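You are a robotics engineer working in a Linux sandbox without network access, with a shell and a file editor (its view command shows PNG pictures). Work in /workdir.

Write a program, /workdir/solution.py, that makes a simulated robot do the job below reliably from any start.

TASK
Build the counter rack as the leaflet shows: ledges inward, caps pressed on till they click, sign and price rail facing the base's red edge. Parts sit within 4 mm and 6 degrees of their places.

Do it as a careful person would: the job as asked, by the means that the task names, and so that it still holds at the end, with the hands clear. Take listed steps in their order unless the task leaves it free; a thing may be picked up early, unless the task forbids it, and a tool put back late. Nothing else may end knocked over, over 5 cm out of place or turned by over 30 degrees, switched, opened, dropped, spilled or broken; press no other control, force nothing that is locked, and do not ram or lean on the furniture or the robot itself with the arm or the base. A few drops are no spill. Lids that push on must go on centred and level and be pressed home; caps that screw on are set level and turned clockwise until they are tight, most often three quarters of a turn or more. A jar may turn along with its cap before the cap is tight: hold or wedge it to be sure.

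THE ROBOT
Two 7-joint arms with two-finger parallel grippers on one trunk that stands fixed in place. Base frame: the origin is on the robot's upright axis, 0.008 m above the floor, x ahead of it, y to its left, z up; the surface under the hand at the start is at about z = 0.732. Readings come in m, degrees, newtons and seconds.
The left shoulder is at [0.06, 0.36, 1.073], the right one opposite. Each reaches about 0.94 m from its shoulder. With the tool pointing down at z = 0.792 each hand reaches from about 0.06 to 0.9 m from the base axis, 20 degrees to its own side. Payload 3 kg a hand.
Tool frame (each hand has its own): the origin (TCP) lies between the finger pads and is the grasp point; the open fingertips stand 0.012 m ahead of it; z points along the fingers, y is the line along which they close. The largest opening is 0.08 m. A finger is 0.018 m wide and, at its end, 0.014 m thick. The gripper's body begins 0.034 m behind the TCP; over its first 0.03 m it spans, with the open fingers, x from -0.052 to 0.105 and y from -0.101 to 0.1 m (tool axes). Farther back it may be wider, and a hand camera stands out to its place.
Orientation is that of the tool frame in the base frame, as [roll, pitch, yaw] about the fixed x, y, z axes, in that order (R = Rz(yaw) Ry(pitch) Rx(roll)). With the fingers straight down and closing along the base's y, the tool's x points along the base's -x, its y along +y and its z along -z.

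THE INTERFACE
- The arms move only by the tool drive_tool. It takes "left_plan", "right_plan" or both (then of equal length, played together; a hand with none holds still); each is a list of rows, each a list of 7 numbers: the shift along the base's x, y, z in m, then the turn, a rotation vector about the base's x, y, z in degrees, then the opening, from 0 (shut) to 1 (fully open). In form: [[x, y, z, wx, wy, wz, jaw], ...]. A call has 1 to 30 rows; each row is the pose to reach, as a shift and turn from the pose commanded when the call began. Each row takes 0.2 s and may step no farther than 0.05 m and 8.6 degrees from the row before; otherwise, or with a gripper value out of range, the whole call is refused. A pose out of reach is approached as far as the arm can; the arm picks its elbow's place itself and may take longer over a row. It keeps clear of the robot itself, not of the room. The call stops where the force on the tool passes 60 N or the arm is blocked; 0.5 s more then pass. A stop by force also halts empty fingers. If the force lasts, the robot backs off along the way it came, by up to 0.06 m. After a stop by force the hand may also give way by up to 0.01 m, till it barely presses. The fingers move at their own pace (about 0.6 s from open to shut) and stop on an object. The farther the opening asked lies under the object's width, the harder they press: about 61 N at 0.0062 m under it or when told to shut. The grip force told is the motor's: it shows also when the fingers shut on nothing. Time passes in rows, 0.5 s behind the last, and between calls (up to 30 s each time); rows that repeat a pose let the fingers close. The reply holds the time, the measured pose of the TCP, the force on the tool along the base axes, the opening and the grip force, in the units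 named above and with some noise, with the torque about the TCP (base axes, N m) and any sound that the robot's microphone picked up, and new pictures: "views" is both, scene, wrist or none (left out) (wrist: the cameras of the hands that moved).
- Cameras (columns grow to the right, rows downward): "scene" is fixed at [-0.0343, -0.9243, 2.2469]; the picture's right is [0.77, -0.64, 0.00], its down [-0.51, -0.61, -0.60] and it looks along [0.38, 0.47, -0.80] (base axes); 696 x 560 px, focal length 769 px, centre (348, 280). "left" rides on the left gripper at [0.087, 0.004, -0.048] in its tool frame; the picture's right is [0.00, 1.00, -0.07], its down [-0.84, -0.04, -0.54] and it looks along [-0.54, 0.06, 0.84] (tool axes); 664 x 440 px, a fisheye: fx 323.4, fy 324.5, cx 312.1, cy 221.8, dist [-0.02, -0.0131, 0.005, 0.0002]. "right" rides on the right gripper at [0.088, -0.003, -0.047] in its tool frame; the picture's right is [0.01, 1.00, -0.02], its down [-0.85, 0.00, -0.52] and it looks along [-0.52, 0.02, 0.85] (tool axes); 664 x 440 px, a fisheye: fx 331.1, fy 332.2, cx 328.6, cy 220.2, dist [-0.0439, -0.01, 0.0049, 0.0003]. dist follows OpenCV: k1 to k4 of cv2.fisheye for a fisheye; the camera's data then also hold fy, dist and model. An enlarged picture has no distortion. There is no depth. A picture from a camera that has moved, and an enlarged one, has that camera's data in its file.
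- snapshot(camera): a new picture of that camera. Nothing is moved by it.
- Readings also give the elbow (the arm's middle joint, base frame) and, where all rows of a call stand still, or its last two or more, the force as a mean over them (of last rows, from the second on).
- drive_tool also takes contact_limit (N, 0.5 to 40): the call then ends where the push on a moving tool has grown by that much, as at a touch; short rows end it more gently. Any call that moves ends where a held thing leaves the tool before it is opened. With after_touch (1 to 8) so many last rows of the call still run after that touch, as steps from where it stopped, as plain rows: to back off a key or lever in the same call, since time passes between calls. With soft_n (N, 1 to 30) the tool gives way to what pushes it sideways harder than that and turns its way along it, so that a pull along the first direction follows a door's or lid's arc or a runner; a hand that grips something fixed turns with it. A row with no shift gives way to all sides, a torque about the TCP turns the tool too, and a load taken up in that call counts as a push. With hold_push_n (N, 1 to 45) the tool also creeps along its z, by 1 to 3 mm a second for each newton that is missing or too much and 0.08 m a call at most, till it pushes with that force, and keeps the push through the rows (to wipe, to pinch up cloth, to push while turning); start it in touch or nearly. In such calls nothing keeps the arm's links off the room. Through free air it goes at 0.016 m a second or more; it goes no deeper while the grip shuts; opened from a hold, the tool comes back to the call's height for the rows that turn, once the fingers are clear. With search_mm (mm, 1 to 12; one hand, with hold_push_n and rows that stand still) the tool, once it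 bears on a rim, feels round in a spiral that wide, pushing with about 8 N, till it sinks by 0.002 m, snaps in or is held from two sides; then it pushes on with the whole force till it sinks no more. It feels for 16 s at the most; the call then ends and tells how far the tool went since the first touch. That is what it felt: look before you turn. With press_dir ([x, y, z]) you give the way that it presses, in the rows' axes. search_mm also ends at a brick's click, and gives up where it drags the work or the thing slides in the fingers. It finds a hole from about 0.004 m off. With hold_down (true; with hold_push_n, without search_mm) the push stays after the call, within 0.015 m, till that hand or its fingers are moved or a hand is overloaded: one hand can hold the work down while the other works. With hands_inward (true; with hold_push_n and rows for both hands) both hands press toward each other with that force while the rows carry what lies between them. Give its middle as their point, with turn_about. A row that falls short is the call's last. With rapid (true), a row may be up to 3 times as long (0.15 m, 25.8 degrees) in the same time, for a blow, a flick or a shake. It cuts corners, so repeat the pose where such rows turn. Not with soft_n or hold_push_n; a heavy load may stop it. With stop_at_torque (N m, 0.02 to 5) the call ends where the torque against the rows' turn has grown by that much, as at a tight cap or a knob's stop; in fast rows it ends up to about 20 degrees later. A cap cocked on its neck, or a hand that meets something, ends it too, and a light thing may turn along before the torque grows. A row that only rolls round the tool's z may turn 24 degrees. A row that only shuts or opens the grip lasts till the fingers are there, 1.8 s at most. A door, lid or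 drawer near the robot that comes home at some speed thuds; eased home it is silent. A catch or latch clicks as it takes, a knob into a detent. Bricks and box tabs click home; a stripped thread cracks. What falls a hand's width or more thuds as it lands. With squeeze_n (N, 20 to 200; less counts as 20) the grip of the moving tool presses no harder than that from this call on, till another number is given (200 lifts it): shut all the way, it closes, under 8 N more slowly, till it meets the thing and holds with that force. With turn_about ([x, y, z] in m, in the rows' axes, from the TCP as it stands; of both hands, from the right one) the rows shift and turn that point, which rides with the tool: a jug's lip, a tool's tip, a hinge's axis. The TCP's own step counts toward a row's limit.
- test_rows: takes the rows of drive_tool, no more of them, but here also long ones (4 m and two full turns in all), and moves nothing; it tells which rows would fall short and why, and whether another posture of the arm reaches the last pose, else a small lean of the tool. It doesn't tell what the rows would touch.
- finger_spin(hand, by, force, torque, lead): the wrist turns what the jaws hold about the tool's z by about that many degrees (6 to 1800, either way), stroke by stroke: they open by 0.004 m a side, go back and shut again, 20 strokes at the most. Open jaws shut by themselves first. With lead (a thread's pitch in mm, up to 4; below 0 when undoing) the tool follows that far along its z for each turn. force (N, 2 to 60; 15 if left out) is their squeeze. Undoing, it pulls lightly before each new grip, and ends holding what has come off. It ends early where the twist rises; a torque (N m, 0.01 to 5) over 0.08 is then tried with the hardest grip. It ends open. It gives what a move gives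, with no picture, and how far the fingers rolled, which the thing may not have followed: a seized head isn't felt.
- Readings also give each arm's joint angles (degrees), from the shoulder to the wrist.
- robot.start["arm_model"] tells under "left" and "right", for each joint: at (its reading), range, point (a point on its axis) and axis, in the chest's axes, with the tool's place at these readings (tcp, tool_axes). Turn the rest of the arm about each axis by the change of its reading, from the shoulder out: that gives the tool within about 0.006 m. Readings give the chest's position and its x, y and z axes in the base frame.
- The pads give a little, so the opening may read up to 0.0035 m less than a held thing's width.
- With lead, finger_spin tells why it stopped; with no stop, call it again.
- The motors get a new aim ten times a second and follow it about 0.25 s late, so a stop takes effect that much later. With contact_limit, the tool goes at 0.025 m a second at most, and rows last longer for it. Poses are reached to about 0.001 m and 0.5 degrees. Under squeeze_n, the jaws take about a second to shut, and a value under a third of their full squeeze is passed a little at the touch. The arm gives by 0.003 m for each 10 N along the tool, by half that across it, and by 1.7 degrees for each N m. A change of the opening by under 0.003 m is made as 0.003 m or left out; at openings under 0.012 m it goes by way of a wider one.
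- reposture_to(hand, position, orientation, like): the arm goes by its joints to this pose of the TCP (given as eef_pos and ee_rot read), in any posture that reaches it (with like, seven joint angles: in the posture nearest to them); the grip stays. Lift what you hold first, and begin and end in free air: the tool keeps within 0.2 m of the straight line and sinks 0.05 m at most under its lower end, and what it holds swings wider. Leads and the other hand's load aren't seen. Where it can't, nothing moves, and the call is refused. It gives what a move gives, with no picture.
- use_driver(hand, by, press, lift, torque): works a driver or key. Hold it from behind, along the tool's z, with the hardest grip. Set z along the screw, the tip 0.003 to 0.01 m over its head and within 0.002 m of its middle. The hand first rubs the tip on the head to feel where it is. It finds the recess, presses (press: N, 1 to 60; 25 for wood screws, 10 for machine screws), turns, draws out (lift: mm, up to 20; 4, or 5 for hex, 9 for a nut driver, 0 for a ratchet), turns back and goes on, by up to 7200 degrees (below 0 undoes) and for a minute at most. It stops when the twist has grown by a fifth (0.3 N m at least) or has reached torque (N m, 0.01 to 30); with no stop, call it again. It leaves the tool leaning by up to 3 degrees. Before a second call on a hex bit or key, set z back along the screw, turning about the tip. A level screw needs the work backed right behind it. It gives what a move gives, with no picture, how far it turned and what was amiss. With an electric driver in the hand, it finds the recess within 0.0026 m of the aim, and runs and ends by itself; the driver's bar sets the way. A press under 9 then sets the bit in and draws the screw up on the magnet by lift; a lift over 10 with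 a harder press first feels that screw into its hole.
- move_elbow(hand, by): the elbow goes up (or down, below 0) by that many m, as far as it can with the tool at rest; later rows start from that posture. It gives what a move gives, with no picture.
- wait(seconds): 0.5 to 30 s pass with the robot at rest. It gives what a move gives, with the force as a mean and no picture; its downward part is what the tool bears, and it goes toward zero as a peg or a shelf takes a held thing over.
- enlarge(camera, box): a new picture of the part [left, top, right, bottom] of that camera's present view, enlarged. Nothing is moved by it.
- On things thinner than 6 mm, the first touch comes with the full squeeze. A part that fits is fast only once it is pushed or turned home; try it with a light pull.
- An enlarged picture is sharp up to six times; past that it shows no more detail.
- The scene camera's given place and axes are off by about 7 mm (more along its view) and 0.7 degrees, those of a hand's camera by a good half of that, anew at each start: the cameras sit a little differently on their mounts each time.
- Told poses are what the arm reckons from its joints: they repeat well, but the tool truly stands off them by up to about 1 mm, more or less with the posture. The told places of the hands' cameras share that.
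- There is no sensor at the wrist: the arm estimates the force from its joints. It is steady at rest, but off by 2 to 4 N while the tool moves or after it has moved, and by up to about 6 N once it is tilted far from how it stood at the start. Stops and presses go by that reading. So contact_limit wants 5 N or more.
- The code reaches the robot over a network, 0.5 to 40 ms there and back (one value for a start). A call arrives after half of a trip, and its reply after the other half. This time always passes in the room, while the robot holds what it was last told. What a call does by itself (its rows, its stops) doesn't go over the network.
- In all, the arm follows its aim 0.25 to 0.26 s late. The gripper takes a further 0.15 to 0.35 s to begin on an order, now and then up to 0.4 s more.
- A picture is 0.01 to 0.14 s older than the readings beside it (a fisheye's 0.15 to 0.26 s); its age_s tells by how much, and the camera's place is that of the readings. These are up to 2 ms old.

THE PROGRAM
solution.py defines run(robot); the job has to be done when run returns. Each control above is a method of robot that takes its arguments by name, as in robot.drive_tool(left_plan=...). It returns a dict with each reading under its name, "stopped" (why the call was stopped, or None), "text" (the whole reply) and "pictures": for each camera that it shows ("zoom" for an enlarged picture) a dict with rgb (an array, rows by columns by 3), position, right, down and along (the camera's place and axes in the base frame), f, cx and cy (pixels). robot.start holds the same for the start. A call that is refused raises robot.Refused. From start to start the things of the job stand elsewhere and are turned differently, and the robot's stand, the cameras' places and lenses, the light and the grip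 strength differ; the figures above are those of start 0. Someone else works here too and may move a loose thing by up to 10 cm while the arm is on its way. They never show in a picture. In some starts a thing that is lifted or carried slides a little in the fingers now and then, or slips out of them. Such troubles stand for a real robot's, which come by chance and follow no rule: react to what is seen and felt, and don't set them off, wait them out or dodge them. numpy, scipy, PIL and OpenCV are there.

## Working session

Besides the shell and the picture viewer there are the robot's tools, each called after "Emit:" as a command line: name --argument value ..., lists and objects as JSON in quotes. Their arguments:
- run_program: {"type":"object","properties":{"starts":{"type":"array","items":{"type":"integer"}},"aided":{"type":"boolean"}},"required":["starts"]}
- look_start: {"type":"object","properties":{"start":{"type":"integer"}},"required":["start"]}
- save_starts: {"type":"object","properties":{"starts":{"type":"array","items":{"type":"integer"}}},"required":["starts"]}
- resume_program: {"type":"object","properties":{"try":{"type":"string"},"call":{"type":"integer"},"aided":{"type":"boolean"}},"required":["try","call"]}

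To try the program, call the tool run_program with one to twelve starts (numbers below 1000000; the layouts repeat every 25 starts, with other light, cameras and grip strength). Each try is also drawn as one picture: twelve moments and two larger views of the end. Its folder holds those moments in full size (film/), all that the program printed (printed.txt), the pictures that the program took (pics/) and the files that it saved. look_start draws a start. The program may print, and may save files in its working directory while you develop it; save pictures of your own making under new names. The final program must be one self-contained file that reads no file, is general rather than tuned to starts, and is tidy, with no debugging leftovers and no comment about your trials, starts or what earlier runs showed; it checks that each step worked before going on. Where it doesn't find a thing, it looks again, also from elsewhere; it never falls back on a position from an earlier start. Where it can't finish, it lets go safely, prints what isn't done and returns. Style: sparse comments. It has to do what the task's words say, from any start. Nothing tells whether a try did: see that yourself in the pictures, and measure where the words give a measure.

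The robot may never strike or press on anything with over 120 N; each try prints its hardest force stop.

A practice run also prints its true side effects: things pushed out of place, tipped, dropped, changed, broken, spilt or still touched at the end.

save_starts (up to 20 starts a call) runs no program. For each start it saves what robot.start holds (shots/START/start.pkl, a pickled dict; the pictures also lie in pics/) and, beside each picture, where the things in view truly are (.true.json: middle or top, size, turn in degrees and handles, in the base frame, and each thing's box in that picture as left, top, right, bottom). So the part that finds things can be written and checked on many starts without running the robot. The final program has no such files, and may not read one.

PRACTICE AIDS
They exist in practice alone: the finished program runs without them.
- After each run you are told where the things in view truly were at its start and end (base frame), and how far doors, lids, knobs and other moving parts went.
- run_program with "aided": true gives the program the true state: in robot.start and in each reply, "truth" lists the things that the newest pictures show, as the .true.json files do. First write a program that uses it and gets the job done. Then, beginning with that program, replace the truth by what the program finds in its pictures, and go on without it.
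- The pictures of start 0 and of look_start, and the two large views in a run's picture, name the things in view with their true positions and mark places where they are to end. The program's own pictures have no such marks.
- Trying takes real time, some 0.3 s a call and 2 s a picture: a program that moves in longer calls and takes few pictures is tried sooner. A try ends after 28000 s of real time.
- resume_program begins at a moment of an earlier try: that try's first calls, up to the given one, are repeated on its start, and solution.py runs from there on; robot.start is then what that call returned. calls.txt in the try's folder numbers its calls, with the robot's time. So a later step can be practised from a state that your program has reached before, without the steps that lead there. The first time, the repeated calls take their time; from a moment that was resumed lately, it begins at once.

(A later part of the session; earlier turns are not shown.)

```bash
cd /workdir && cat src/h_handle.py
```

```text
# ---------------------------------------------------------------- handling

DRAWN = 36 * MM


class Fitter(Cell):
    """Takes, passes, sets down and mounts parts."""

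    def __init__(self, robot):
        super().__init__(robot)
        self.reserved, self.planned = [], []
        self.ways_to_free = [self.uncover, self.draw_clear]

    def source(self, arm, thing, grasps, room=None):
        tools = [[hover(thing, grasp, by) for by in (0.04, 0)] for grasp in grasps]
        return Station(room or self.room(), arm, grasps, tools)

    def targets(self, arm, grasps, seats, leeway=0.0):
        room, barred = self.room(), [undercuts(seats[0].kind, grasp) for grasp in grasps]
        for seat, symmetry in itertools.product(seats, seats[0].kind.symmetries):
            target = Station(room, arm, grasps, carrying(grasps, seat.way(symmetry)), leeway)
            target.effort[np.flatnonzero(barred)] = np.inf
            yield target, seat, symmetry

    def look_again(self, arm, thing, within):
        """Makes sure that the thing still stands as the plan took it to."""
        expected = thing.pose
        if not self.confirm([self.glance(arm, thing.corners)], thing):
            thing.lost = True
            raise Trouble(f"a {thing.kind.name} is not where it was")
        if np.any(np.greater(apart(thing.pose, expected), (within, within / MM))):
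            raise Trouble(f"a {thing.kind.name} stands otherwise than it seemed")

    def seize(self, arm, thing, grasp):
        """Shuts the fingers on the thing, after a last look at it."""
        with arm.attempt(hover(thing, grasp, 0)):
            self.travel(arm, hover(thing, grasp, 0.04))
            self.look_again(arm, thing, 6 * MM)
            roomy = self.room().finger_gap(hover(thing, grasp, 2 * MM), opening(grasp.width, True)) > 2.9 * MM
            arm.jaw = opening(grasp.width, roomy)
            arm.go(hover(thing, grasp, 0.024))
            arm.trim(0.7 * MM)
            if arm.reaches(hover(thing, grasp, -0.8 * MM * (tilt_of(thing.pose) > 8)), 5 * MM):
                arm.set_jaw(0.0)
                print('   width %.1f %.1f'%(arm.width*1e3,grasp.width*1e3))  #D
                if max(MM, 0.6 * grasp.width - 3 * MM) < arm.width < grasp.width + 4.5 * MM:
                    return
                arm.set_jaw(opening(max(grasp.width, arm.width)))
            thing.lost = True
            arm.go(hover(thing, grasp, 0.04))
            raise Trouble(f"the fingers missed a {thing.kind.name}")

    def way_out(self, arm, lift):
        """Tool poses that lift what was just seized, after drawing it out from under anything that overhangs it."""
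        room = self.room()

        def least_gap(*moves):
            way = filled_in([pose(at=move) @ arm.aim for move in moves], 5 * MM)
            return min(room.arm_gap(arm, T) for T in way)

        if not arm.held.in_stand and least_gap(0.3 * lift, lift, lift + 0.06 * EZ) < 0:
            for length, up, yaw in itertools.product(np.arange(0.01, 0.16, 0.015), (0.1, 0.4), range(0, 360, 20)):
                out = length * turn(EZ, yaw)[:3, 0]
                moves = up * lift, up * lift + out, lift + out
                if least_gap(*moves[:2]) > -0.5 * MM and least_gap(0.4 * lift + out, 0.2 * EZ + out) > 6 * MM:
                    return [pose(at=move) @ arm.aim for move in moves]
        return [pose(at=lift) @ arm.aim]

    def take(self, arm, thing, grasp):
        print('take',thing.kind.name,arm.hand,thing.centre,round(tilt_of(thing.pose)),grasp.tool[:3,3]*1e3,grasp.tool[:3,2])  #D
        self.seize(arm, thing, grasp)
        thing.taken_from = thing.pose
        lift = (hover(thing, grasp, 0.035) - hover(thing, grasp, 0))[:3, 3]
        arm.take_hold(thing, grasp)
        # A leaning grip swings the thing's foot aside, and its stand with it: bring both back first.
        swung = (thing.pose - thing.taken_from)[:3, 3] * (1, 1, 0)
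        if np.linalg.norm(swung) > 3 * MM:
            arm.go(pose(at=-swung) @ arm.aim, step=5 * MM)
        arm.go(*self.way_out(arm, lift), step=8 * MM)
        if tilt_of(thing.taken_from) > 8:
            self.check_grip(arm, [self.glance(arm, thing.corners)], rolled=True)

    def rake(self, arm, thing, move, riders, grasps):
        """Draws a thing along with the fingertips, and with it the riders; False if the hand has no room for it."""
        way = [raised(thing.pose, 0.05), thing.pose, pose(at=move + 3.5 * MM * unit(move)) @ thing.pose]
        _, hook = best_grasp(Station(self.room(thing), arm, grasps, carrying(grasps, way[:2])),
                             Station(self.room(*riders), arm, grasps, carrying(grasps, way[1:])))
        if not hook:
            return False
        ((above, hooked, drawn),) = carrying([hook], way)
        print('rake',thing.kind.name,move*1e3,hooked[:3,3],hooked[:3,2],hooked[:3,0],round(hook.cost,1))  #D
        with arm.attempt(hooked):
            arm.open_wide()
            self.travel(arm, above)
            self.look_again(arm, thing, 3 * MM)
            arm.set_jaw(opening(hook.width))
            arm.trim()
            arm.reaches(hooked)
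            if apart(arm.pose, hooked)[0] < 7 * MM:
                arm.go(hooked)
                arm.reaches(drawn, 2 * MM, 35 if thing.kind is BASE else 18)
                for rider in riders:
                    rider.pose = pose(at=move) @ rider.pose
            arm.go(pose(at=-2 * MM * unit(move)) @ arm.aim, raised(arm.aim, 0.05), step=0.012)
            self.look_again(arm, thing, 0.015)
        return True

    def can_slide(self, thing, move):
        room = Room(self.besides(*self.riders(thing)))
        way = filled_in([raised(thing.pose, 2 * MM), pose(at=move + 2 * MM * EZ) @ thing.pose], 4 * MM)
        gaps = [room.gap(thing.moved(T)) for T in way]
        return min(gaps) >= min(gaps[0] - 0.5 * MM, 2 * MM) and self.bench.margin(thing.centre + move) > 0.02

    def draw_clear(self, thing):
        """Draws a thing that no hand can take to where one can, or else toward open bench; False if there is no way to."""
        arm, grasps = self.nearer_arm(thing.centre), all_grasps(thing)

        def drawback(move):
            drawn = thing.moved(pose(at=move) @ thing.pose)
            cost, _ = best_grasp(self.source(arm, drawn, grasps, self.room(thing, parts=[drawn])))
            along = abs(unit(move) @ thing.pose[:3, :3] @ thing.kind.length)
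            askew = along * np.sqrt(abs(1 - along ** 2))
            return min(cost, 14) + 8 * askew + 40 * np.linalg.norm((arm.shoulder + 0.62 * EX - drawn.centre)[:2])

        moves = [length * turn(EZ, yaw)[:3, 0] for length in (0.07, 0.04, 0.02) for yaw in range(0, 360, 15)]
        return any(self.rake(arm, thing, move, [thing], hooks(thing, move))
                   for move in sorted((move for move in moves if self.can_slide(thing, move)), key=drawback))

    def uncover(self, thing):
        """Pushes the rack a little aside from a thing that has fallen behind it; False if there is no way to."""
        base, nearer = self.rack.base, self.nearer_arm(thing.centre)
        behind, aside, _ = base.local(thing.centre)
        for arm in (nearer, self.other(nearer)) if behind > 0.08 and abs(aside) < 0.2 else []:
            away = -arm.side * base.pose[:3, 1]
            if -0.02 < (base.centre - self.planned[0].centre) @ away < 0.14 and self.can_slide(base, 0.06 * away):
                if self.rake(arm, base, 0.06 * away, self.rack.things, shoves(base, arm.side)):
                    return True
        return False

    def work_free(self, thing):
        """Makes room to take a thing, by turns in either way; False if there is none."""
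        self.ways_to_free.reverse()
        return any(way(thing) for way in self.ways_to_free)

    def draw_stand(self):
        """Draws the stand of the sign a little nearer, by the price rail in it; False if it can come no nearer."""
        riders = [thing for thing in self.things if thing.kind is SIGN_STAND or thing.kind is not POST and thing.in_stand]
        room = Room(self.besides(*riders))
        for rail in (thing for thing in riders if thing.kind is RAIL):
            arm = self.nearer_arm(rail.centre)
            inward = unit(rail.pose[:3, 1] * rail.local(arm.shoulder)[1] * (1, 1, 0))
            for length in np.arange(DRAWN - (rail.pose - rail.home)[:3, 3] @ inward, 0.012, -4 * MM):
                if all(room.gap(rider.moved(pose(at=length * inward) @ rider.pose)) > 3 * MM for rider in riders):
                    return self.rake(arm, rail, length * inward, riders, hooks(rail, inward, 0.045, [0]))
        return False

    def check_grip(self, arm, views, rolled=False):
        """Measures how the thing sits between the fingers; True if it has slid."""
        thing, tool, others = arm.held, arm.pose, self.besides(arm.held)
        play, corners = 0.4 * len(views) ** 2, thing.corners
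        worth, best = best_fit(views, [thing.moved(thing.pose)], 3 * (play, 0.25), others, 2.5 * MM, tool)
        each = [support([view], [best], others) for view in views]
        if min(each) < 0.8:
            guesses = [thing.moved(tool @ shift(x * MM, 0, z * MM) @ turn(EY, pitch) @ arm.grip)
                       for x, z, pitch in itertools.product((-6, 0, 6), (0, 5), range(-15, 16, 5))]
            if rolled:
                guesses += [thing.turned(thing.kind.length, roll) for roll in range(-60, 61, 15)]
            play = 3 if rolled else 0.25
            for guess in guesses:
                fit_pose(views, guess, (4, play, 4, 2 * play, 4, play), others, 4 * MM, tool)
            slid_worth, slid = likeliest(views, [best, *filter(arm.pinches, guesses)], others)
            gains = np.subtract([support([view], [slid], others) for view in views], each)
            if slid_worth > worth + 0.1: print('   slid',round(worth,2),round(slid_worth,2),gains)  #D
            if slid_worth > worth + 0.1 and gains.mean() > 0.08 and gains[0] > (0.05 if thing.kind is CAP else -0.05):
                worth, best = slid_worth, slid
        D=inv(tool)@best.pose@inv(arm.grip);print('   grip %.2f'%worth,np.array(each),D[:3,3]*1e3,np.degrees(rotvec(D[:3,:3])))  #D
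        if worth > CLEAR:
            arm.grip, thing.pose = inv(tool) @ best.pose, best.pose
        return np.abs(thing.corners - corners).max() > 2 * MM

    def line_up(self, arm):
        """Measures the rack against the hand, and returns the pictures."""
        near, far = self.watch(arm, np.vstack([self.rack.corners, arm.held.corners]))
        before=self.rack.base.pose;aim=far.pose  #D
        worth = self.rack.track([near], self.things, 2.5 * MM)
        self.rack.register(far, self.things)
        print('   track %.2f %.2f'%(worth,support([far],self.rack.things[:5],self.things)),(self.rack.base.pose-before)[:2,3]*1e3,round(apart(self.rack.base.pose,before)[1],2),round(apart(aim,far.pose)[1],2))  #D
        if max(worth, support([far], self.rack.things[:5], self.things)) < CLEAR:
            raise Trouble("the rack has moved")
        self.rack.take_up_play([near, far], self.things)
        return [near, far]

    def advance(self, arm, seat, symmetry, k, passed):
        """Lines the held thing up and brings it along one leg of the seat's way."""
        beside, between = (k == n and seat.steps[1][0] > 0 for n in (1, 2))
        for nudge in (0, 1.5, -1.5) if beside else (0, 0):
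            views = self.line_up(arm)
            if not between and self.check_grip(arm, views) and beside:
                # Down here the posts hide too much of a beam to tell how it has slid.
                arm.go(passed[0])
                self.check_grip(arm, self.line_up(arm))
            (tools,) = carrying([arm.hold], seat.way(shift(x=nudge * MM) @ symmetry))
            if not best_grasp(Station(self.room(), arm, [arm.hold], [tools], (1.5 + abs(nudge) + between) * MM))[1]:
                raise Trouble(f"the {seat.name} has shifted in the fingers")
            arm.go(tools[k])
            arm.trim(0.4 * MM if beside else 0.6 * MM)
            passed[k:], force = [tools[k]], arm.force
            # The force reading drifts, so a first touch may be false.
            arrived = arm.reaches(tools[k + 1]) or arm.reaches(tools[k + 1])
            if not arrived: print('   touch',k,nudge,arm.force,(arm.pose-tools[k+1])[:3,3]*1e3)  #D
            D=inv(seat.way(symmetry)[k+1])@arm.held.pose;print('   leg',k,D[:3,3]*1e3,np.degrees(rotvec(D[:3,:3])),arm.force)  #D
            if arrived and not (beside and np.linalg.norm((arm.force - force)[:2]) > 7):
                arm.grip = arm.grip @ shift(x=-nudge * MM)
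                return
            arm.go(tools[k], step=0.012)
        raise Trouble(f"the {seat.name} does not go in")

    def press_home(self, arm):
        """Presses down, harder and harder, till a click is heard; False if it jams instead."""
        top = arm.aim
        for _ in range(23):
            sunk = (top - arm.pose)[2, 3]
            if arm.heard_click or arm.force[2] > 52 or sunk > 8 * MM or arm.drive([raised(arm.aim, -2.5 * MM)]):
                break
        print('   pressed',arm.heard_click,arm.force,(top-arm.pose)[2,3]*1e3)  #D
        arm.go(raised(top, min(0.5 * MM - sunk, 0)), step=6 * MM)
        return arm.heard_click or sunk > 4 * MM

    def press_with_tips(self, arm, cap):
        """Presses on the middle of a cap that has slid in the grip, with the lowest edge of the shut fingers."""
        edge = 9 * MM * np.clip(10 * arm.aim[2, 0], -1, 1)
        tool = pose(arm.aim[:3, :3], cap.frame(z=17)[:3, 3]) @ shift(edge, 0, -12 * MM)
        arm.set_jaw(0.0)
        arm.go(raised(tool, 0.012))
        if arm.reaches(tool, 2 * MM):
            self.press_home(arm)
        arm.go(raised(tool, 0.04))
        arm.open_wide()

    def mount(self, arm, seat, symmetry):
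        thing, passed = arm.held, []
        print('mount',seat.name,arm.hand)  #D
        (tools,) = carrying([arm.hold], seat.way(symmetry))
        with arm.attempt(tools[-1]):
            self.travel(arm, tools[0])
            arm.heard = ""
            try:
                for k in range(len(tools) - 1):
                    self.advance(arm, seat, symmetry, k, passed)
                if thing.kind is CAP and not self.press_home(arm):
                    raise Trouble(f"the {seat.name} jams")
                arm.let_go()
                seat.thing, thing.pose = thing, seat.place() @ symmetry
            finally:
                arm.go(*passed[::-1], step=0.012)
        if thing.kind is CAP and not arm.heard_click:
            seat.thing, thing.lost = None, True
            self.press_with_tips(arm, thing)
            if not arm.heard_click:
                raise Trouble(f"the {seat.name} does not click")
            seat.thing, thing.lost = thing, False
        near, far = self.watch(arm, self.rack.corners)
        self.rack.register(far, self.things)
        if not self.check_seat([near, far], seat):
            raise Trouble(f"the {seat.name} may not sit right")

    def straighten(self, seat):
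        """Pushes a sign that has tipped forward on its beam back with one finger, and lets it settle slowly."""
        grasps, room = square_grasps(seat.kind, self.scale), self.room(seat.thing)
        way = [seat.place() @ shift(0, y * MM, z * MM) for y, z in ((0, 45), (0, 0), (13.5, 0), (5.5, 0))]
        _, grasp, arm = min(((*best_grasp(Station(room, arm, grasps, carrying(grasps, way), MM)), arm)
                             for arm in self.arms), key=first)
        if not grasp:
            raise Trouble(f"no hand reaches the {seat.name}")
        ((above, around, pushed, eased),) = carrying([grasp], way)
        print('straighten',arm.hand,grasp.tool[:3,3]*1e3)  #D
        with arm.attempt(eased):
            arm.jaw = grasp.width + 16 * MM
            self.travel(arm, above)
            arm.trim()
            if arm.reaches(around):
                arm.reaches(pushed, MM)
                arm.go(eased, step=0.3 * MM)
            arm.go(around, above, step=6 * MM)

    def meeting_spots(self):
        """Points in the air over the bench for passing things, each with a cost."""
        base, spots = self.rack.base, []
        for x, y, z in itertools.product((0.56, 0.64), (-0.24, -0.12, 0, 0.12, 0.24), (0.2, 0.33)):
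            spot = np.array([x, y, self.bench.level + z])
            over_rack = np.all(np.abs(base.local(spot)[:2]) < (0.14, 0.19))
            if self.bench.margin(spot) > 0.05 and (z > 0.3 or not over_rack):
                spots.append((spot, over_rack + z))
        return spots

    def plan_passing(self, giver, hold, seats):
        """Cost, the other hand's grasp and where they can meet; a grasp that can mount the thing comes first."""
        taker = self.other(giver)
        grasps = square_grasps(seats[0].kind, self.scale)
        meeting = Meeting(self.meeting_spots(), giver, hold, taker, grasps)
        cost, grasp = min((best_grasp(target, meeting) for target, _, _ in self.targets(taker, grasps, seats)), key=first)
        if not grasp:
            cost, grasp = best_grasp(meeting)
            cost += 10
        return cost, grasp, meeting

    def pass_over(self, giver, seats):
        """Passes the held thing to the other hand; False if the hands have no way to meet."""
        taker, thing, room = self.other(giver), giver.held, self.room()
        _, grasp, meeting = self.plan_passing(giver, giver.hold, seats)
        for _, place in meeting.ranked(grasp) if grasp else []:
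            tools = place @ inv(giver.grip), place @ grasp.tool
            if (room.arm_gap(giver, tools[0]) >= AMPLE and room.arm_gap(taker, tools[1]) >= AMPLE
                    and Room(giver.limbs(tools[0])).hand_gap(taker, tools[1]) >= AMPLE
                    and Room(taker.limbs(tools[1])).hand_gap(giver, tools[0]) >= AMPLE):
                break
        else:
            return False
        print('pass',place[:3,3],tools[0][:3,2],tools[1][:3,2],grasp.tool[:3,3]*1e3)  #D
        self.park(taker)
        self.follow(giver, tools[0])
        taker.jaw = opening(grasp.width, True)
        self.follow(taker, tools[1] @ shift(z=-0.05))
        self.check_grip(giver, self.look_together(giver, thing.corners), rolled=True)
        tool = thing.pose @ grasp.tool
        taker.go(tool @ shift(z=-0.03))
        taker.trim()
        if taker.reaches(tool):
            taker.set_jaw(0.0)
        print('   width %.1f %.1f'%(taker.width*1e3,grasp.width*1e3),taker.force)  #D
        leaver = taker
        if not taker.jaw and abs(taker.width - grasp.width) < 3 * MM:
            taker.take_hold(thing, grasp)
            leaver = giver
        leaver.let_go()
        leaver.go(leaver.aim @ shift(z=-0.05), step=0.012)
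        self.park(leaver)
        if leaver is taker:
            giver.balks += 2
            raise Trouble(f"the other hand missed the {thing.kind.name}")
        return True

    def free_places(self, thing, attitude, clearance):
        """Poses for the thing on bare bench, those close to other things and to the thing itself first."""
        chart = Chart(*IN_REACH, 2 * MM)
        free = np.ones(chart.shape, np.uint8)
        for points in [*self.reserved, *(other.corners for other in self.besides(thing))]:
            cv2.fillConvexPoly(free, cv2.convexHull(np.int32(chart.pixel(points).round())), 0)
        space = ndimage.distance_transform_edt(np.pad(free, 1))[1:-1, 1:-1] * chart.step
        space = np.float32(np.minimum(space, self.bench.margin(chart.xy)))
        spots, places, costs = chart.xy[::4, ::4], [], []
        spots = spots[space[::4, ::4] >= min(clearance, space[::4, ::4].max())]
        for yaw in range(0, 360, 15):
            T = turn(EZ, yaw) @ pose(attitude)
            outline = thing.moved(T).world(np.vstack([thing.kind.skin[::25], thing.kind.corners]))
            gaps = sample(space, chart.pixel(spots[:, None] + outline[:, :2]))
            cost = 6 * gaps.mean(1) + np.linalg.norm(spots - thing.pose[:2, 3], axis=1) + 3e-4 * apart(T, thing.pose)[1]
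            cost += 0.5 * ramp(self.bench.margin(spots), 0.09, 0.02) ** 2
            bare = gaps.min(1) > clearance
            places += [pose(T[:3, :3], (*spot, self.bench.level - outline[:, 2].min())) for spot in spots[bare]]
            costs += list(cost[bare])
        return np.reshape(places, (-1, 4, 4))[np.argsort(costs)]

    def handy_places(self, arm, thing, hold, attitude, clearances=(0.021,)):
        """The free places where the hand can set the thing down, and take it again once the rack stands."""
        room = self.room(thing, parts=self.planned)
        for clearance in clearances:
            places = self.free_places(thing, attitude, clearance)
            tools = np.stack([raised(places, 0.04), places], axis=1) @ inv(hold.grip)
            reach = np.linalg.norm(places[:, :2, 3] - arm.shoulder[:2], axis=1)
            easy = np.flatnonzero((reach < 0.77) & (arm.strain(tools[:, 1]) < 0.9))
            if len(easy):
                bare = Station(Room([], self.bench), arm, [hold], tools[easy[:1]], 2 * MM).crowding(0)
                for k in sorted(easy[::len(easy) // 3000 + 1], key=lambda k: reach[k] > 0.7) if bare < np.inf else []:
                    if best_grasp(Station(room, arm, [hold], tools[[k]], 2 * MM * (bare > 0)))[0] < hold.cost + bare + 3:
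                        yield places[k]

    def set_down(self, arm, place):
        thing = arm.held
        print('set down',thing.kind.name,place[:2,3],round(tilt_of(place)))  #D
        with arm.attempt(place @ inv(arm.grip)):
            self.travel(arm, raised(place, 0.04) @ inv(arm.grip))
        self.check_grip(arm, [self.glance(arm, thing.corners)])
        arm.reaches(raised(place, 6 * MM) @ inv(arm.grip), 5 * MM)
        arm.reaches(raised(place, -0.5 * MM) @ inv(arm.grip), 2 * MM)
        arm.let_go()
        arm.go(raised(arm.aim, 0.04), step=0.012)
        thing.pose = place
        if not self.confirm([self.glance(arm, thing.corners)], thing):
            thing.lost = True
            raise Trouble(f"a {thing.kind.name} did not stay as it was set down")
```

```bash
cd /workdir && cat src/j_job.py; cat dev/surv.py; cat dev/lib.py; cat dev/show.py
```

```text
# ---------------------------------------------------------------- the job

PATIENCE = 75


def footprint(points):
    return cv2.convexHull(np.float32(points[:, :2] / MM))


def cross(a, b):
    return cv2.intersectConvexConvex(a, b)[0] > 0


class Job(Fitter):
    def __init__(self, robot):
        super().__init__(robot)
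        self.sited, self.doubtful, self.cleared = False, False, set()

    @property
    def dear(self):
        """The cost from which a change of grip is better than going straight to the seat."""
        return 9 + MISSED * sum(len(arm.misses) for arm in self.arms)

    def strays(self):
        """The loose things that have tumbled or lie on the rack, the topmost first."""
        base = footprint(self.rack.base.corners)
        found = [thing for thing in self.loose if tilt_of(thing.pose) > 8 or cross(footprint(thing.corners), base)]
        return sorted(found, key=lambda thing: -thing.centre[2])

    def covers_others(self, thing):
        return any(cross(footprint(thing.corners), footprint(other.corners))
                   for other in [self.rack.base, *self.loose] if other is not thing)

    def places_aside(self, arm, thing, hold):
        for rest in sorted(thing.kind.resting_poses(), key=lambda T: -T[2, :3] @ thing.pose[2, :3])[:3]:
            yield from self.handy_places(arm, thing, hold, rest[:3, :3])

    def set_down_somewhere(self, arm, places):
        """Sets the held thing down at the first of the places that it has a way to; False if there is none."""
        room, tried = self.room(), []
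        for place in places:
            if all(np.any(np.greater(apart(place, other), (0.03, 20))) for other in tried):
                if room.route(arm, arm.aim, raised(place, 0.04) @ inv(arm.grip)):
                    self.set_down(arm, place)
                    return True
                tried.append(place)
            if len(tried) > 12:
                break
        return False

    def take_away(self, thing):
        """Takes a thing that is in the way, if a hand can and has room to put it aside."""
        for arm in self.arms[::1 if thing.kind in (BOARD, RAIL, SIGN) else -1]:
            _, grasp = best_grasp(self.source(arm, thing, all_grasps(thing)))
            if grasp and next(self.places_aside(arm, thing, grasp), None) is not None:
                self.take(arm, thing, grasp)
                self.cleared.add(thing)
                return True
        return False

    def remoteness(self, centre):
        """What it costs the hands to build the rack there."""
        return sum((max(0, np.linalg.norm((centre - arm.shoulder)[:2]) - easy) / 0.02) ** 2
                   for arm, easy in zip(self.arms, (0.72, 0.685)))

    def plan_site(self):
        """Where to slide the base so that both hands reach it: its poses on the way and the ground it covers."""
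        base, best = self.rack.base, (np.inf,)
        outline = base.world(box(0.103, 0.148, 0.0))
        others = [(thing.kind, footprint(thing.corners)) for thing in self.besides(*self.rack.things)]
        for x, y, bent in itertools.product(np.arange(0.56, 0.75, 0.005), np.arange(-0.12, 0.15, 0.005), (0, 1)):
            move = np.append((x, y) - base.pose[:2, 3], 0)
            cost = self.remoteness(base.pose[:3, 3] + move) + np.linalg.norm(move) + 2 * abs(move[1]) + 0.1 * bent
            if cost < best[0] and self.bench.margin(outline + move).min() > 0:
                moves = [0 * move, move * (1, 1 - bent, 1), move]
                ground = [np.vstack([base.corners + a, outline + b]) for a, b in zip(moves, moves[1:])]
                cost += sum({LONG: 1, SHORT: 1, CAP: 0.7, BOARD: 3}.get(kind, np.inf) for kind, hull in others
                            if any(cross(hull, footprint(points)) for points in ground))
                if cost < best[0]:
                    best = cost, [pose(at=m) @ base.pose for m in moves], ground
        if best[0] == np.inf:
            self.palette = None
            raise Trouble("the base can't be brought within reach")
        return best[1:]

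    def slide_base(self, way):
        base, room = self.rack.base, self.room(*self.rack.things)
        for arm in self.arms:
            grasps = [grasp for grasp in grasps_for(BASE, self.scale)
                      if arm.side * base.pose[1, :3] @ grasp.tool[:3, 3] > 0]
            _, grasp = best_grasp(self.source(arm, base, grasps), Station(room, arm, grasps, carrying(grasps, way)))
            if grasp:
                self.seize(arm, base, grasp)
        stops = [raised(way[0], 4 * MM), *(raised(T, 4 * MM) for T in way[1:]), way[-1]]
        moves = filled_in([way[0], *stops], 7 * MM) @ inv(way[0])
        holders = [arm for arm in self.arms if not arm.jaw]
        base.lost = True
        if not holders or drive_arms(self.robot, {arm: moves @ arm.aim for arm in holders}):
            raise Trouble("the base does not slide")
        base.lost = False
        self.relocate(base, moves[-1] @ base.pose)
        for arm in holders:
            arm.let_go()
            arm.go(raised(arm.aim, 0.04))
            arm.lookout = None
        self.check_rack(2)

    def prepare_site(self):
        """Clears the base's way and the space round it, and then slides it within reach of both hands."""
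        base = self.rack.base
        way, ground = self.plan_site()
        self.planned = finished_rack(base.moved(way[-1])).things[:-2]
        self.reserved = [self.planned[0].world(box(0.11, 0.17, 0.0)), *ground]
        print('base',base.pose[:2,3],[T[:2,3] for T in way[1:]],round(self.remoteness(way[-1][:3,3]),1))  #D
        for thing in self.strays() + sorted(self.loose, key=lambda thing: (-thing.radius, thing.centre[1])):
            in_way = any(cross(footprint(thing.corners), footprint(points)) for points in ground)
            if (in_way or self.shut_in(thing)) and self.take_away(thing):
                return
            if in_way:
                raise Trouble(f"a {thing.kind.name} can't be cleared out of the base's way")
        self.slide_base(way)
        self.sited, self.reserved = apart(base.pose, way[-1])[0] < 0.012, self.reserved[:1]

    def shut_in(self, thing):
        """Whether the finished rack would stand too close to the thing to take it."""
        if np.linalg.norm(thing.centre - self.planned[0].centre) > 0.35 or thing.kind is POST:
            return False
        arm, grasps = self.nearer_arm(thing.centre), all_grasps(thing)
        built_in = [self.rack.base, *(post for post in self.things if post.kind is POST)]
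        free, hemmed = (best_grasp(self.source(arm, thing, grasps, self.room(*built_in, parts=parts)))[0]
                        for parts in ([], self.planned))
        return hemmed > free + (20 if thing in self.cleared else 2.5)

    def fetch(self, seats):
        """Takes the next part, after any that has strayed or is about to be shut in."""
        kind = seats[0].kind
        due = [thing for thing in self.loose if thing.kind is kind]
        if kind is POST and any(self.shut_in(thing) and self.take_away(thing) for thing in self.loose):
            return
        for thing in self.strays():
            if thing in due and (plan := self.choose([thing], seats)):
                break
            if self.covers_others(thing) and self.take_away(thing):
                return
        else:
            plan = self.choose(due, seats)
        if kind in (SIGN, RAIL) and due[0].in_stand and (not plan or plan[2].cost > 1.4) and self.draw_stand():
            return
        if plan:
            arm, thing, grasp, seats = plan
            self.take(arm, thing, grasp)
            self.deliver(arm, seats)
        elif not any(self.work_free(thing) for thing in due if not thing.in_stand):
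            for thing in due:
                thing.lost = True
            raise Trouble(f"no hand can take a {kind.name}")

    def choose(self, things, seats):
        """Which part to take, and how: arm, thing, grasp and the seats that it is meant for."""
        plans, grasps = {}, all_grasps(things[0]) if len(things) == 1 else grasps_for(seats[0].kind, self.scale)
        for arm in self.arms:
            sources = [self.source(arm, thing, grasps) for thing in things]
            for target, seat, _ in self.targets(arm, grasps, seats):
                for i, source in enumerate(sources):
                    cost, grasp = best_grasp(target, source)
                    if cost < plans.get((i, seats.index(seat)), [np.inf])[0]:
                        plans[i, seats.index(seat)] = cost, arm, things[i], grasp, [seat]
        costs = [[plans.get((i, j), [99])[0] for j in range(len(seats))] for i in range(len(things))]
        print('   costs',np.round(costs,1).tolist())  #D
        chosen = [plans[pair] for pair in zip(*linear_sum_assignment(costs)) if plans.get(pair, [np.inf])[0] < self.dear]
        if chosen:
            return min(chosen, key=lambda plan: np.linalg.norm(plan[2].centre - plan[1].shoulder))[1:]
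        plans = [(*self.plan_detour(arm, thing, seats), seats) for arm in self.arms for thing in things]
        cost, *plan = min(plans, key=first)
        return plan if cost < np.inf else None

    def plan_detour(self, arm, thing, seats):
        """Cost and way to take a thing that has to change its grip before it can be mounted."""
        best = np.inf, arm, thing, None
        source = self.source(arm, thing, all_grasps(thing))
        for _ in range(25):
            cost, grasp = best_grasp(source)
            if cost >= best[0]:
                break
            cost += 0 if from_above(grasp) else min(self.plan_passing(arm, grasp, seats)[0], 30)
            best = min(best, (cost, arm, thing, grasp), key=first)
            source.shun(hover(thing, grasp, 0), np.inf)
        return best

    def deliver(self, arm, seats):
        """Mounts the held thing, or changes the grip on it, or puts it aside if it isn't due."""
        thing = arm.held
        if self.sited and seats and thing.kind is seats[0].kind:
            cost, seat, symmetry = min(((best_grasp(target)[0], seat, symmetry) for target, seat, symmetry
                                        in self.targets(arm, [arm.hold], seats, 1.2 * MM)), key=first)
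            if cost < np.inf and arm.balks < 2:
                return self.mount(arm, seat, symmetry)
            if from_above(arm.hold) and self.set_down_somewhere(arm, self.places_to_regrip(arm, seats)):
                return
            if arm.balks < 4 and self.pass_over(arm, seats):
                return
        if not self.set_down_somewhere(arm, self.places_aside(arm, thing, arm.hold)):
            raise Trouble(f"there is no room to put a {thing.kind.name} down")

    def places_to_regrip(self, arm, seats):
        """Places to stand the held thing on, from which a hand can take it straight to a seat."""
        thing, grasps = arm.held, grasps_for(arm.held.kind, self.scale)
        targets = [target for taker in self.arms for target, _, _ in self.targets(taker, grasps, seats)]
        targets, tried = [target for target in targets if best_grasp(target)[1]], []
        for place in self.handy_places(arm, thing, arm.hold, np.eye(3), (0.06, 0.035, 0.021)):
            if all(np.any(np.greater(apart(place, other), (0.03, 40))) for other in tried):
                tried.append(place)
                stood = thing.moved(place)
                sources = {taker: self.source(taker, stood, grasps, self.room(parts=[stood])) for taker in self.arms}
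                if any(best_grasp(target, sources[target.arm])[0] < min(best_grasp(target)[0] + 2, self.dear - 0.5)
                       for target in targets):
                    yield place

    def step(self):
        """Does what the state of the work calls for next."""
        holder = next((arm for arm in self.arms if arm.held), None)
        for arm in self.arms:
            if not arm.held and not arm.jaw:
                arm.let_go()
        if not self.palette:
            self.survey()
        elif self.lost:
            self.search(max(self.lost, key=lambda thing: thing.radius))
        elif self.doubtful:
            self.check_rack(4 if self.rack.things[1:] else 2)
            self.doubtful = False
            if self.sited and not self.rack.things[1:]:
                self.sited = apart(self.rack.base.pose, self.planned[0].pose)[0] < 0.015
        elif holder:
            self.deliver(holder, self.rack.open_seats())
        elif not self.sited:
            self.prepare_site()
        else:
            self.fetch(self.rack.open_seats())

    def build(self):
        """Works till the rack is complete and looked over, or till it makes no more headway."""
        headway, patience = 0, PATIENCE
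        while patience > 0:
            patience -= 1
            try:
                if not self.palette or self.rack.open_seats() or self.lost:
                    self.step()
                else:
                    self.check_rack(4)
                    if self.rack.sign.tilt < 5:
                        return True
                    self.straighten(self.rack.sign)
            except Exception as trouble:
                print(f"Setback: {trouble}")
                if not isinstance(trouble,Trouble): print(__import__('traceback').format_exc()[-900:])  #D
                self.doubtful, patience = bool(self.palette), patience - 2
            if self.rack and len(self.rack.things) + self.sited > headway:
                headway, patience = len(self.rack.things) + self.sited, PATIENCE
                for arm in self.arms:
                    arm.misses.clear()
        return False

    def withdraw(self):
        for arm in sorted(self.arms, key=lambda arm: not arm.held):
            try:
                if arm.held:
                    self.deliver(arm, [])
                elif not arm.jaw:
                    arm.let_go()
                self.park(arm)
            except (Trouble, self.robot.Refused) as trouble:
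                print(f"Setback: {trouble}")


def run(robot):
    job = Job(robot)
    done = job.build()
    job.withdraw()
    if done:
        print("The rack is built.")
    elif job.rack:
        print("Not done:", ", ".join(seat.name for seat in job.rack.seats if not seat.thing) or "the last check")
    else:
        print("Not done: the whole rack, as its parts were not found")
# python3 dev/surv.py run... : offline survey on logged sweeps, compared with truth
exec(open('dev/lib.py').read())
import io,os
NAMES={'shelf board':BOARD,'yellow header sign':SIGN,'green price rail':RAIL,'counter rack base':BASE,'long beam':LONG,'short beam':SHORT,'rack post':POST}
def sweep_of(L):
    n=next((i for i,e in enumerate(L.L) if 'sweep' not in e['by'] or (i and e['view']['hand']=='left' and L.L[i-1]['view']['hand']=='right')),len(L.L))
    V=[L.view(i) for i in range(n)]
    for v in V: v.correct(np.eye(4))
    return V
def truth_of(L):
    T=[]
    for c,ts in sorted(L.truth.items()):
        if c>80: break
        for t in (ts['things'] if isinstance(ts,dict) else ts):
            if t['name'] in NAMES and not any(t['name']==u['name'] and np.allclose(t['centre'],u['centre'],atol=.004) for u in T): T.append(t)
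    return T
def offline(run):
    L=Log(run);V=sweep_of(L);j=Job(Fake());j.sweep=lambda:V;j.inspect=lambda p,*a:best_views(V,next(t for t in j.loose if t.kind is POST),count=3)
    t0=time.process_time();out=io.StringIO()
    try:
        with contextlib.redirect_stdout(out): j.survey()
        err=''
    except Trouble as e: err=str(e)
    miss=[]
    for t in truth_of(L):
        d=min([np.linalg.norm((u.corners.min(0)+u.corners.max(0))[:2]/2-t['centre'][:2]) for u in j.things if u.kind is NAMES[t['name']]],default=1)
        if d>.007: miss.append((t['name'],round(d*1e3)))
    print(run,'%.0fs'%(time.process_time()-t0),err,'scale %.3f'%j.scale,'lost',[t.kind.name for t in j.lost],'miss',miss if not err else len(miss),'bench',j.bench.sides[:,2].round(3),' '.join(l.split()[1][:2]+l.split()[-1][1:] for l in out.getvalue().split('\n') if 'located' in l and float(l.split()[-1])<.8),flush=True)
    if not err and not j.lost and not miss: pickle.dump(dict(poses=[v.pose for v in V],level=j.bench.level,things=[(t.kind.name,t.pose,t.scale,len(t.kind.skin)) for t in j.things]),open(f'data/surv_{run}.pkl','wb'))
    return j,V,L
def cached(run):
    D=pickle.load(open(f'data/surv_{run}.pkl','rb'));V=sweep_of(Log(run))
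    for v,T in zip(V,D['poses']): v.pose,v.eye=T,T[:3,3]
    return V,[Thing(kind_of(n,k),T,c) for n,T,c,k in D['things']],D['level']
if __name__=='__main__' and 'surv' in sys.argv[0]:
    for r in sys.argv[1:]: offline(r)
import sys,pickle,time,glob
for f in sorted(glob.glob('src/*.py'))+['dev/restore.py']: exec(compile(open(f).read(),f,'exec'))
np.set_printoptions(precision=2,suppress=True,linewidth=170,legacy='1.25')
_m=open('dev/meas.py').read()
exec(_m[_m.index('def overlay'):_m.index('def measure')]+_m[_m.index('def data'):])
class Fake:
    Refused=RuntimeError
    def __init__(s,n=0): s.start=pickle.load(open(f'shots/{n}/start.pkl','rb'))
def job_at(run,i,palette=False):
    L=Log(run);j=restore(Job(Fake()),L,i,palette)
    for a,(p,w) in zip(j.arms,L.L[i]['arms']): a.offsets=np.zeros(7);a.told=a.aim=p;a.width=w
    return j,L
# python3 dev/show.py [kind] run:i,j run:k ...  -> pics/m1.png
exec(open('dev/lib.py').read())
import os
args=sys.argv[1:];name=None if ':' in args[0] else args.pop(0);ims=[];S=int(os.environ.get('S',440))
for a in args:
    r,ix=a.split(':');L=Log(r.replace('_','_start'))
    for i in map(int,ix.split(',')):
        v=L.view(i);T=L.things(i)
        if name:
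            t=min([t for t in T if t.kind.name.startswith(name)],key=lambda t:min(np.linalg.norm(t.centre-p[:3,3]) for p,w in L.L[i]['arms']))
            ims.append(overlay(v,[t],T,S,pts=t.corners))
        else: ims.append(cv2.resize(v.rgb[...,::-1],(S,S),interpolation=cv2.INTER_AREA))
sheet(ims,cols=int(os.environ.get('C',3)))
```

```bash
cd /workdir && export OMP_NUM_THREADS=1; ls runs | tail -20; ls -la runs/044*315*; python3 dev/show.py 044_315:0,1,4,5; ls -la pics | tail -5
```

```text
041_start301
041_start302
041_start303
041_start304
041_start305
041_start306
043_start301
043_start307
043_start308
043_start309
043_start310
043_start311
043_start312
044_start312
044_start313
044_start314
044_start315
044_start316
044_start317
044_start318
total 25076
drwxr-xr-x   2 agent agent     4096 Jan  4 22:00 .
drwxr-xr-x 152 agent agent     4096 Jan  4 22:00 ..
-rw-r--r--   1 agent agent     7918 Jan  1  1970 calls.txt
-rw-r--r--   1 agent agent  1573004 Jan  1  1970 film.png
-rw-r--r--   1 agent agent 23900704 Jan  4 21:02 log.pkl
-rw-r--r--   1 agent agent     8221 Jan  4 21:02 printed.txt
-rw-r--r--   1 agent agent   143341 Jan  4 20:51 solution.py
-rw-r--r--   1 agent agent    22938 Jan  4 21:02 trace.txt
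-rw-r--r-- 1 agent agent   18115 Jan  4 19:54 dry7.png
-rw-r--r-- 1 agent agent   17580 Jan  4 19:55 dry8.png
-rw-r--r-- 1 agent agent   17980 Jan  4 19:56 dry9.png
-rw-r--r-- 1 agent agent 1038974 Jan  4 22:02 m1.png
-rw-r--r-- 1 agent agent   54447 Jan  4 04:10 m2.png
```

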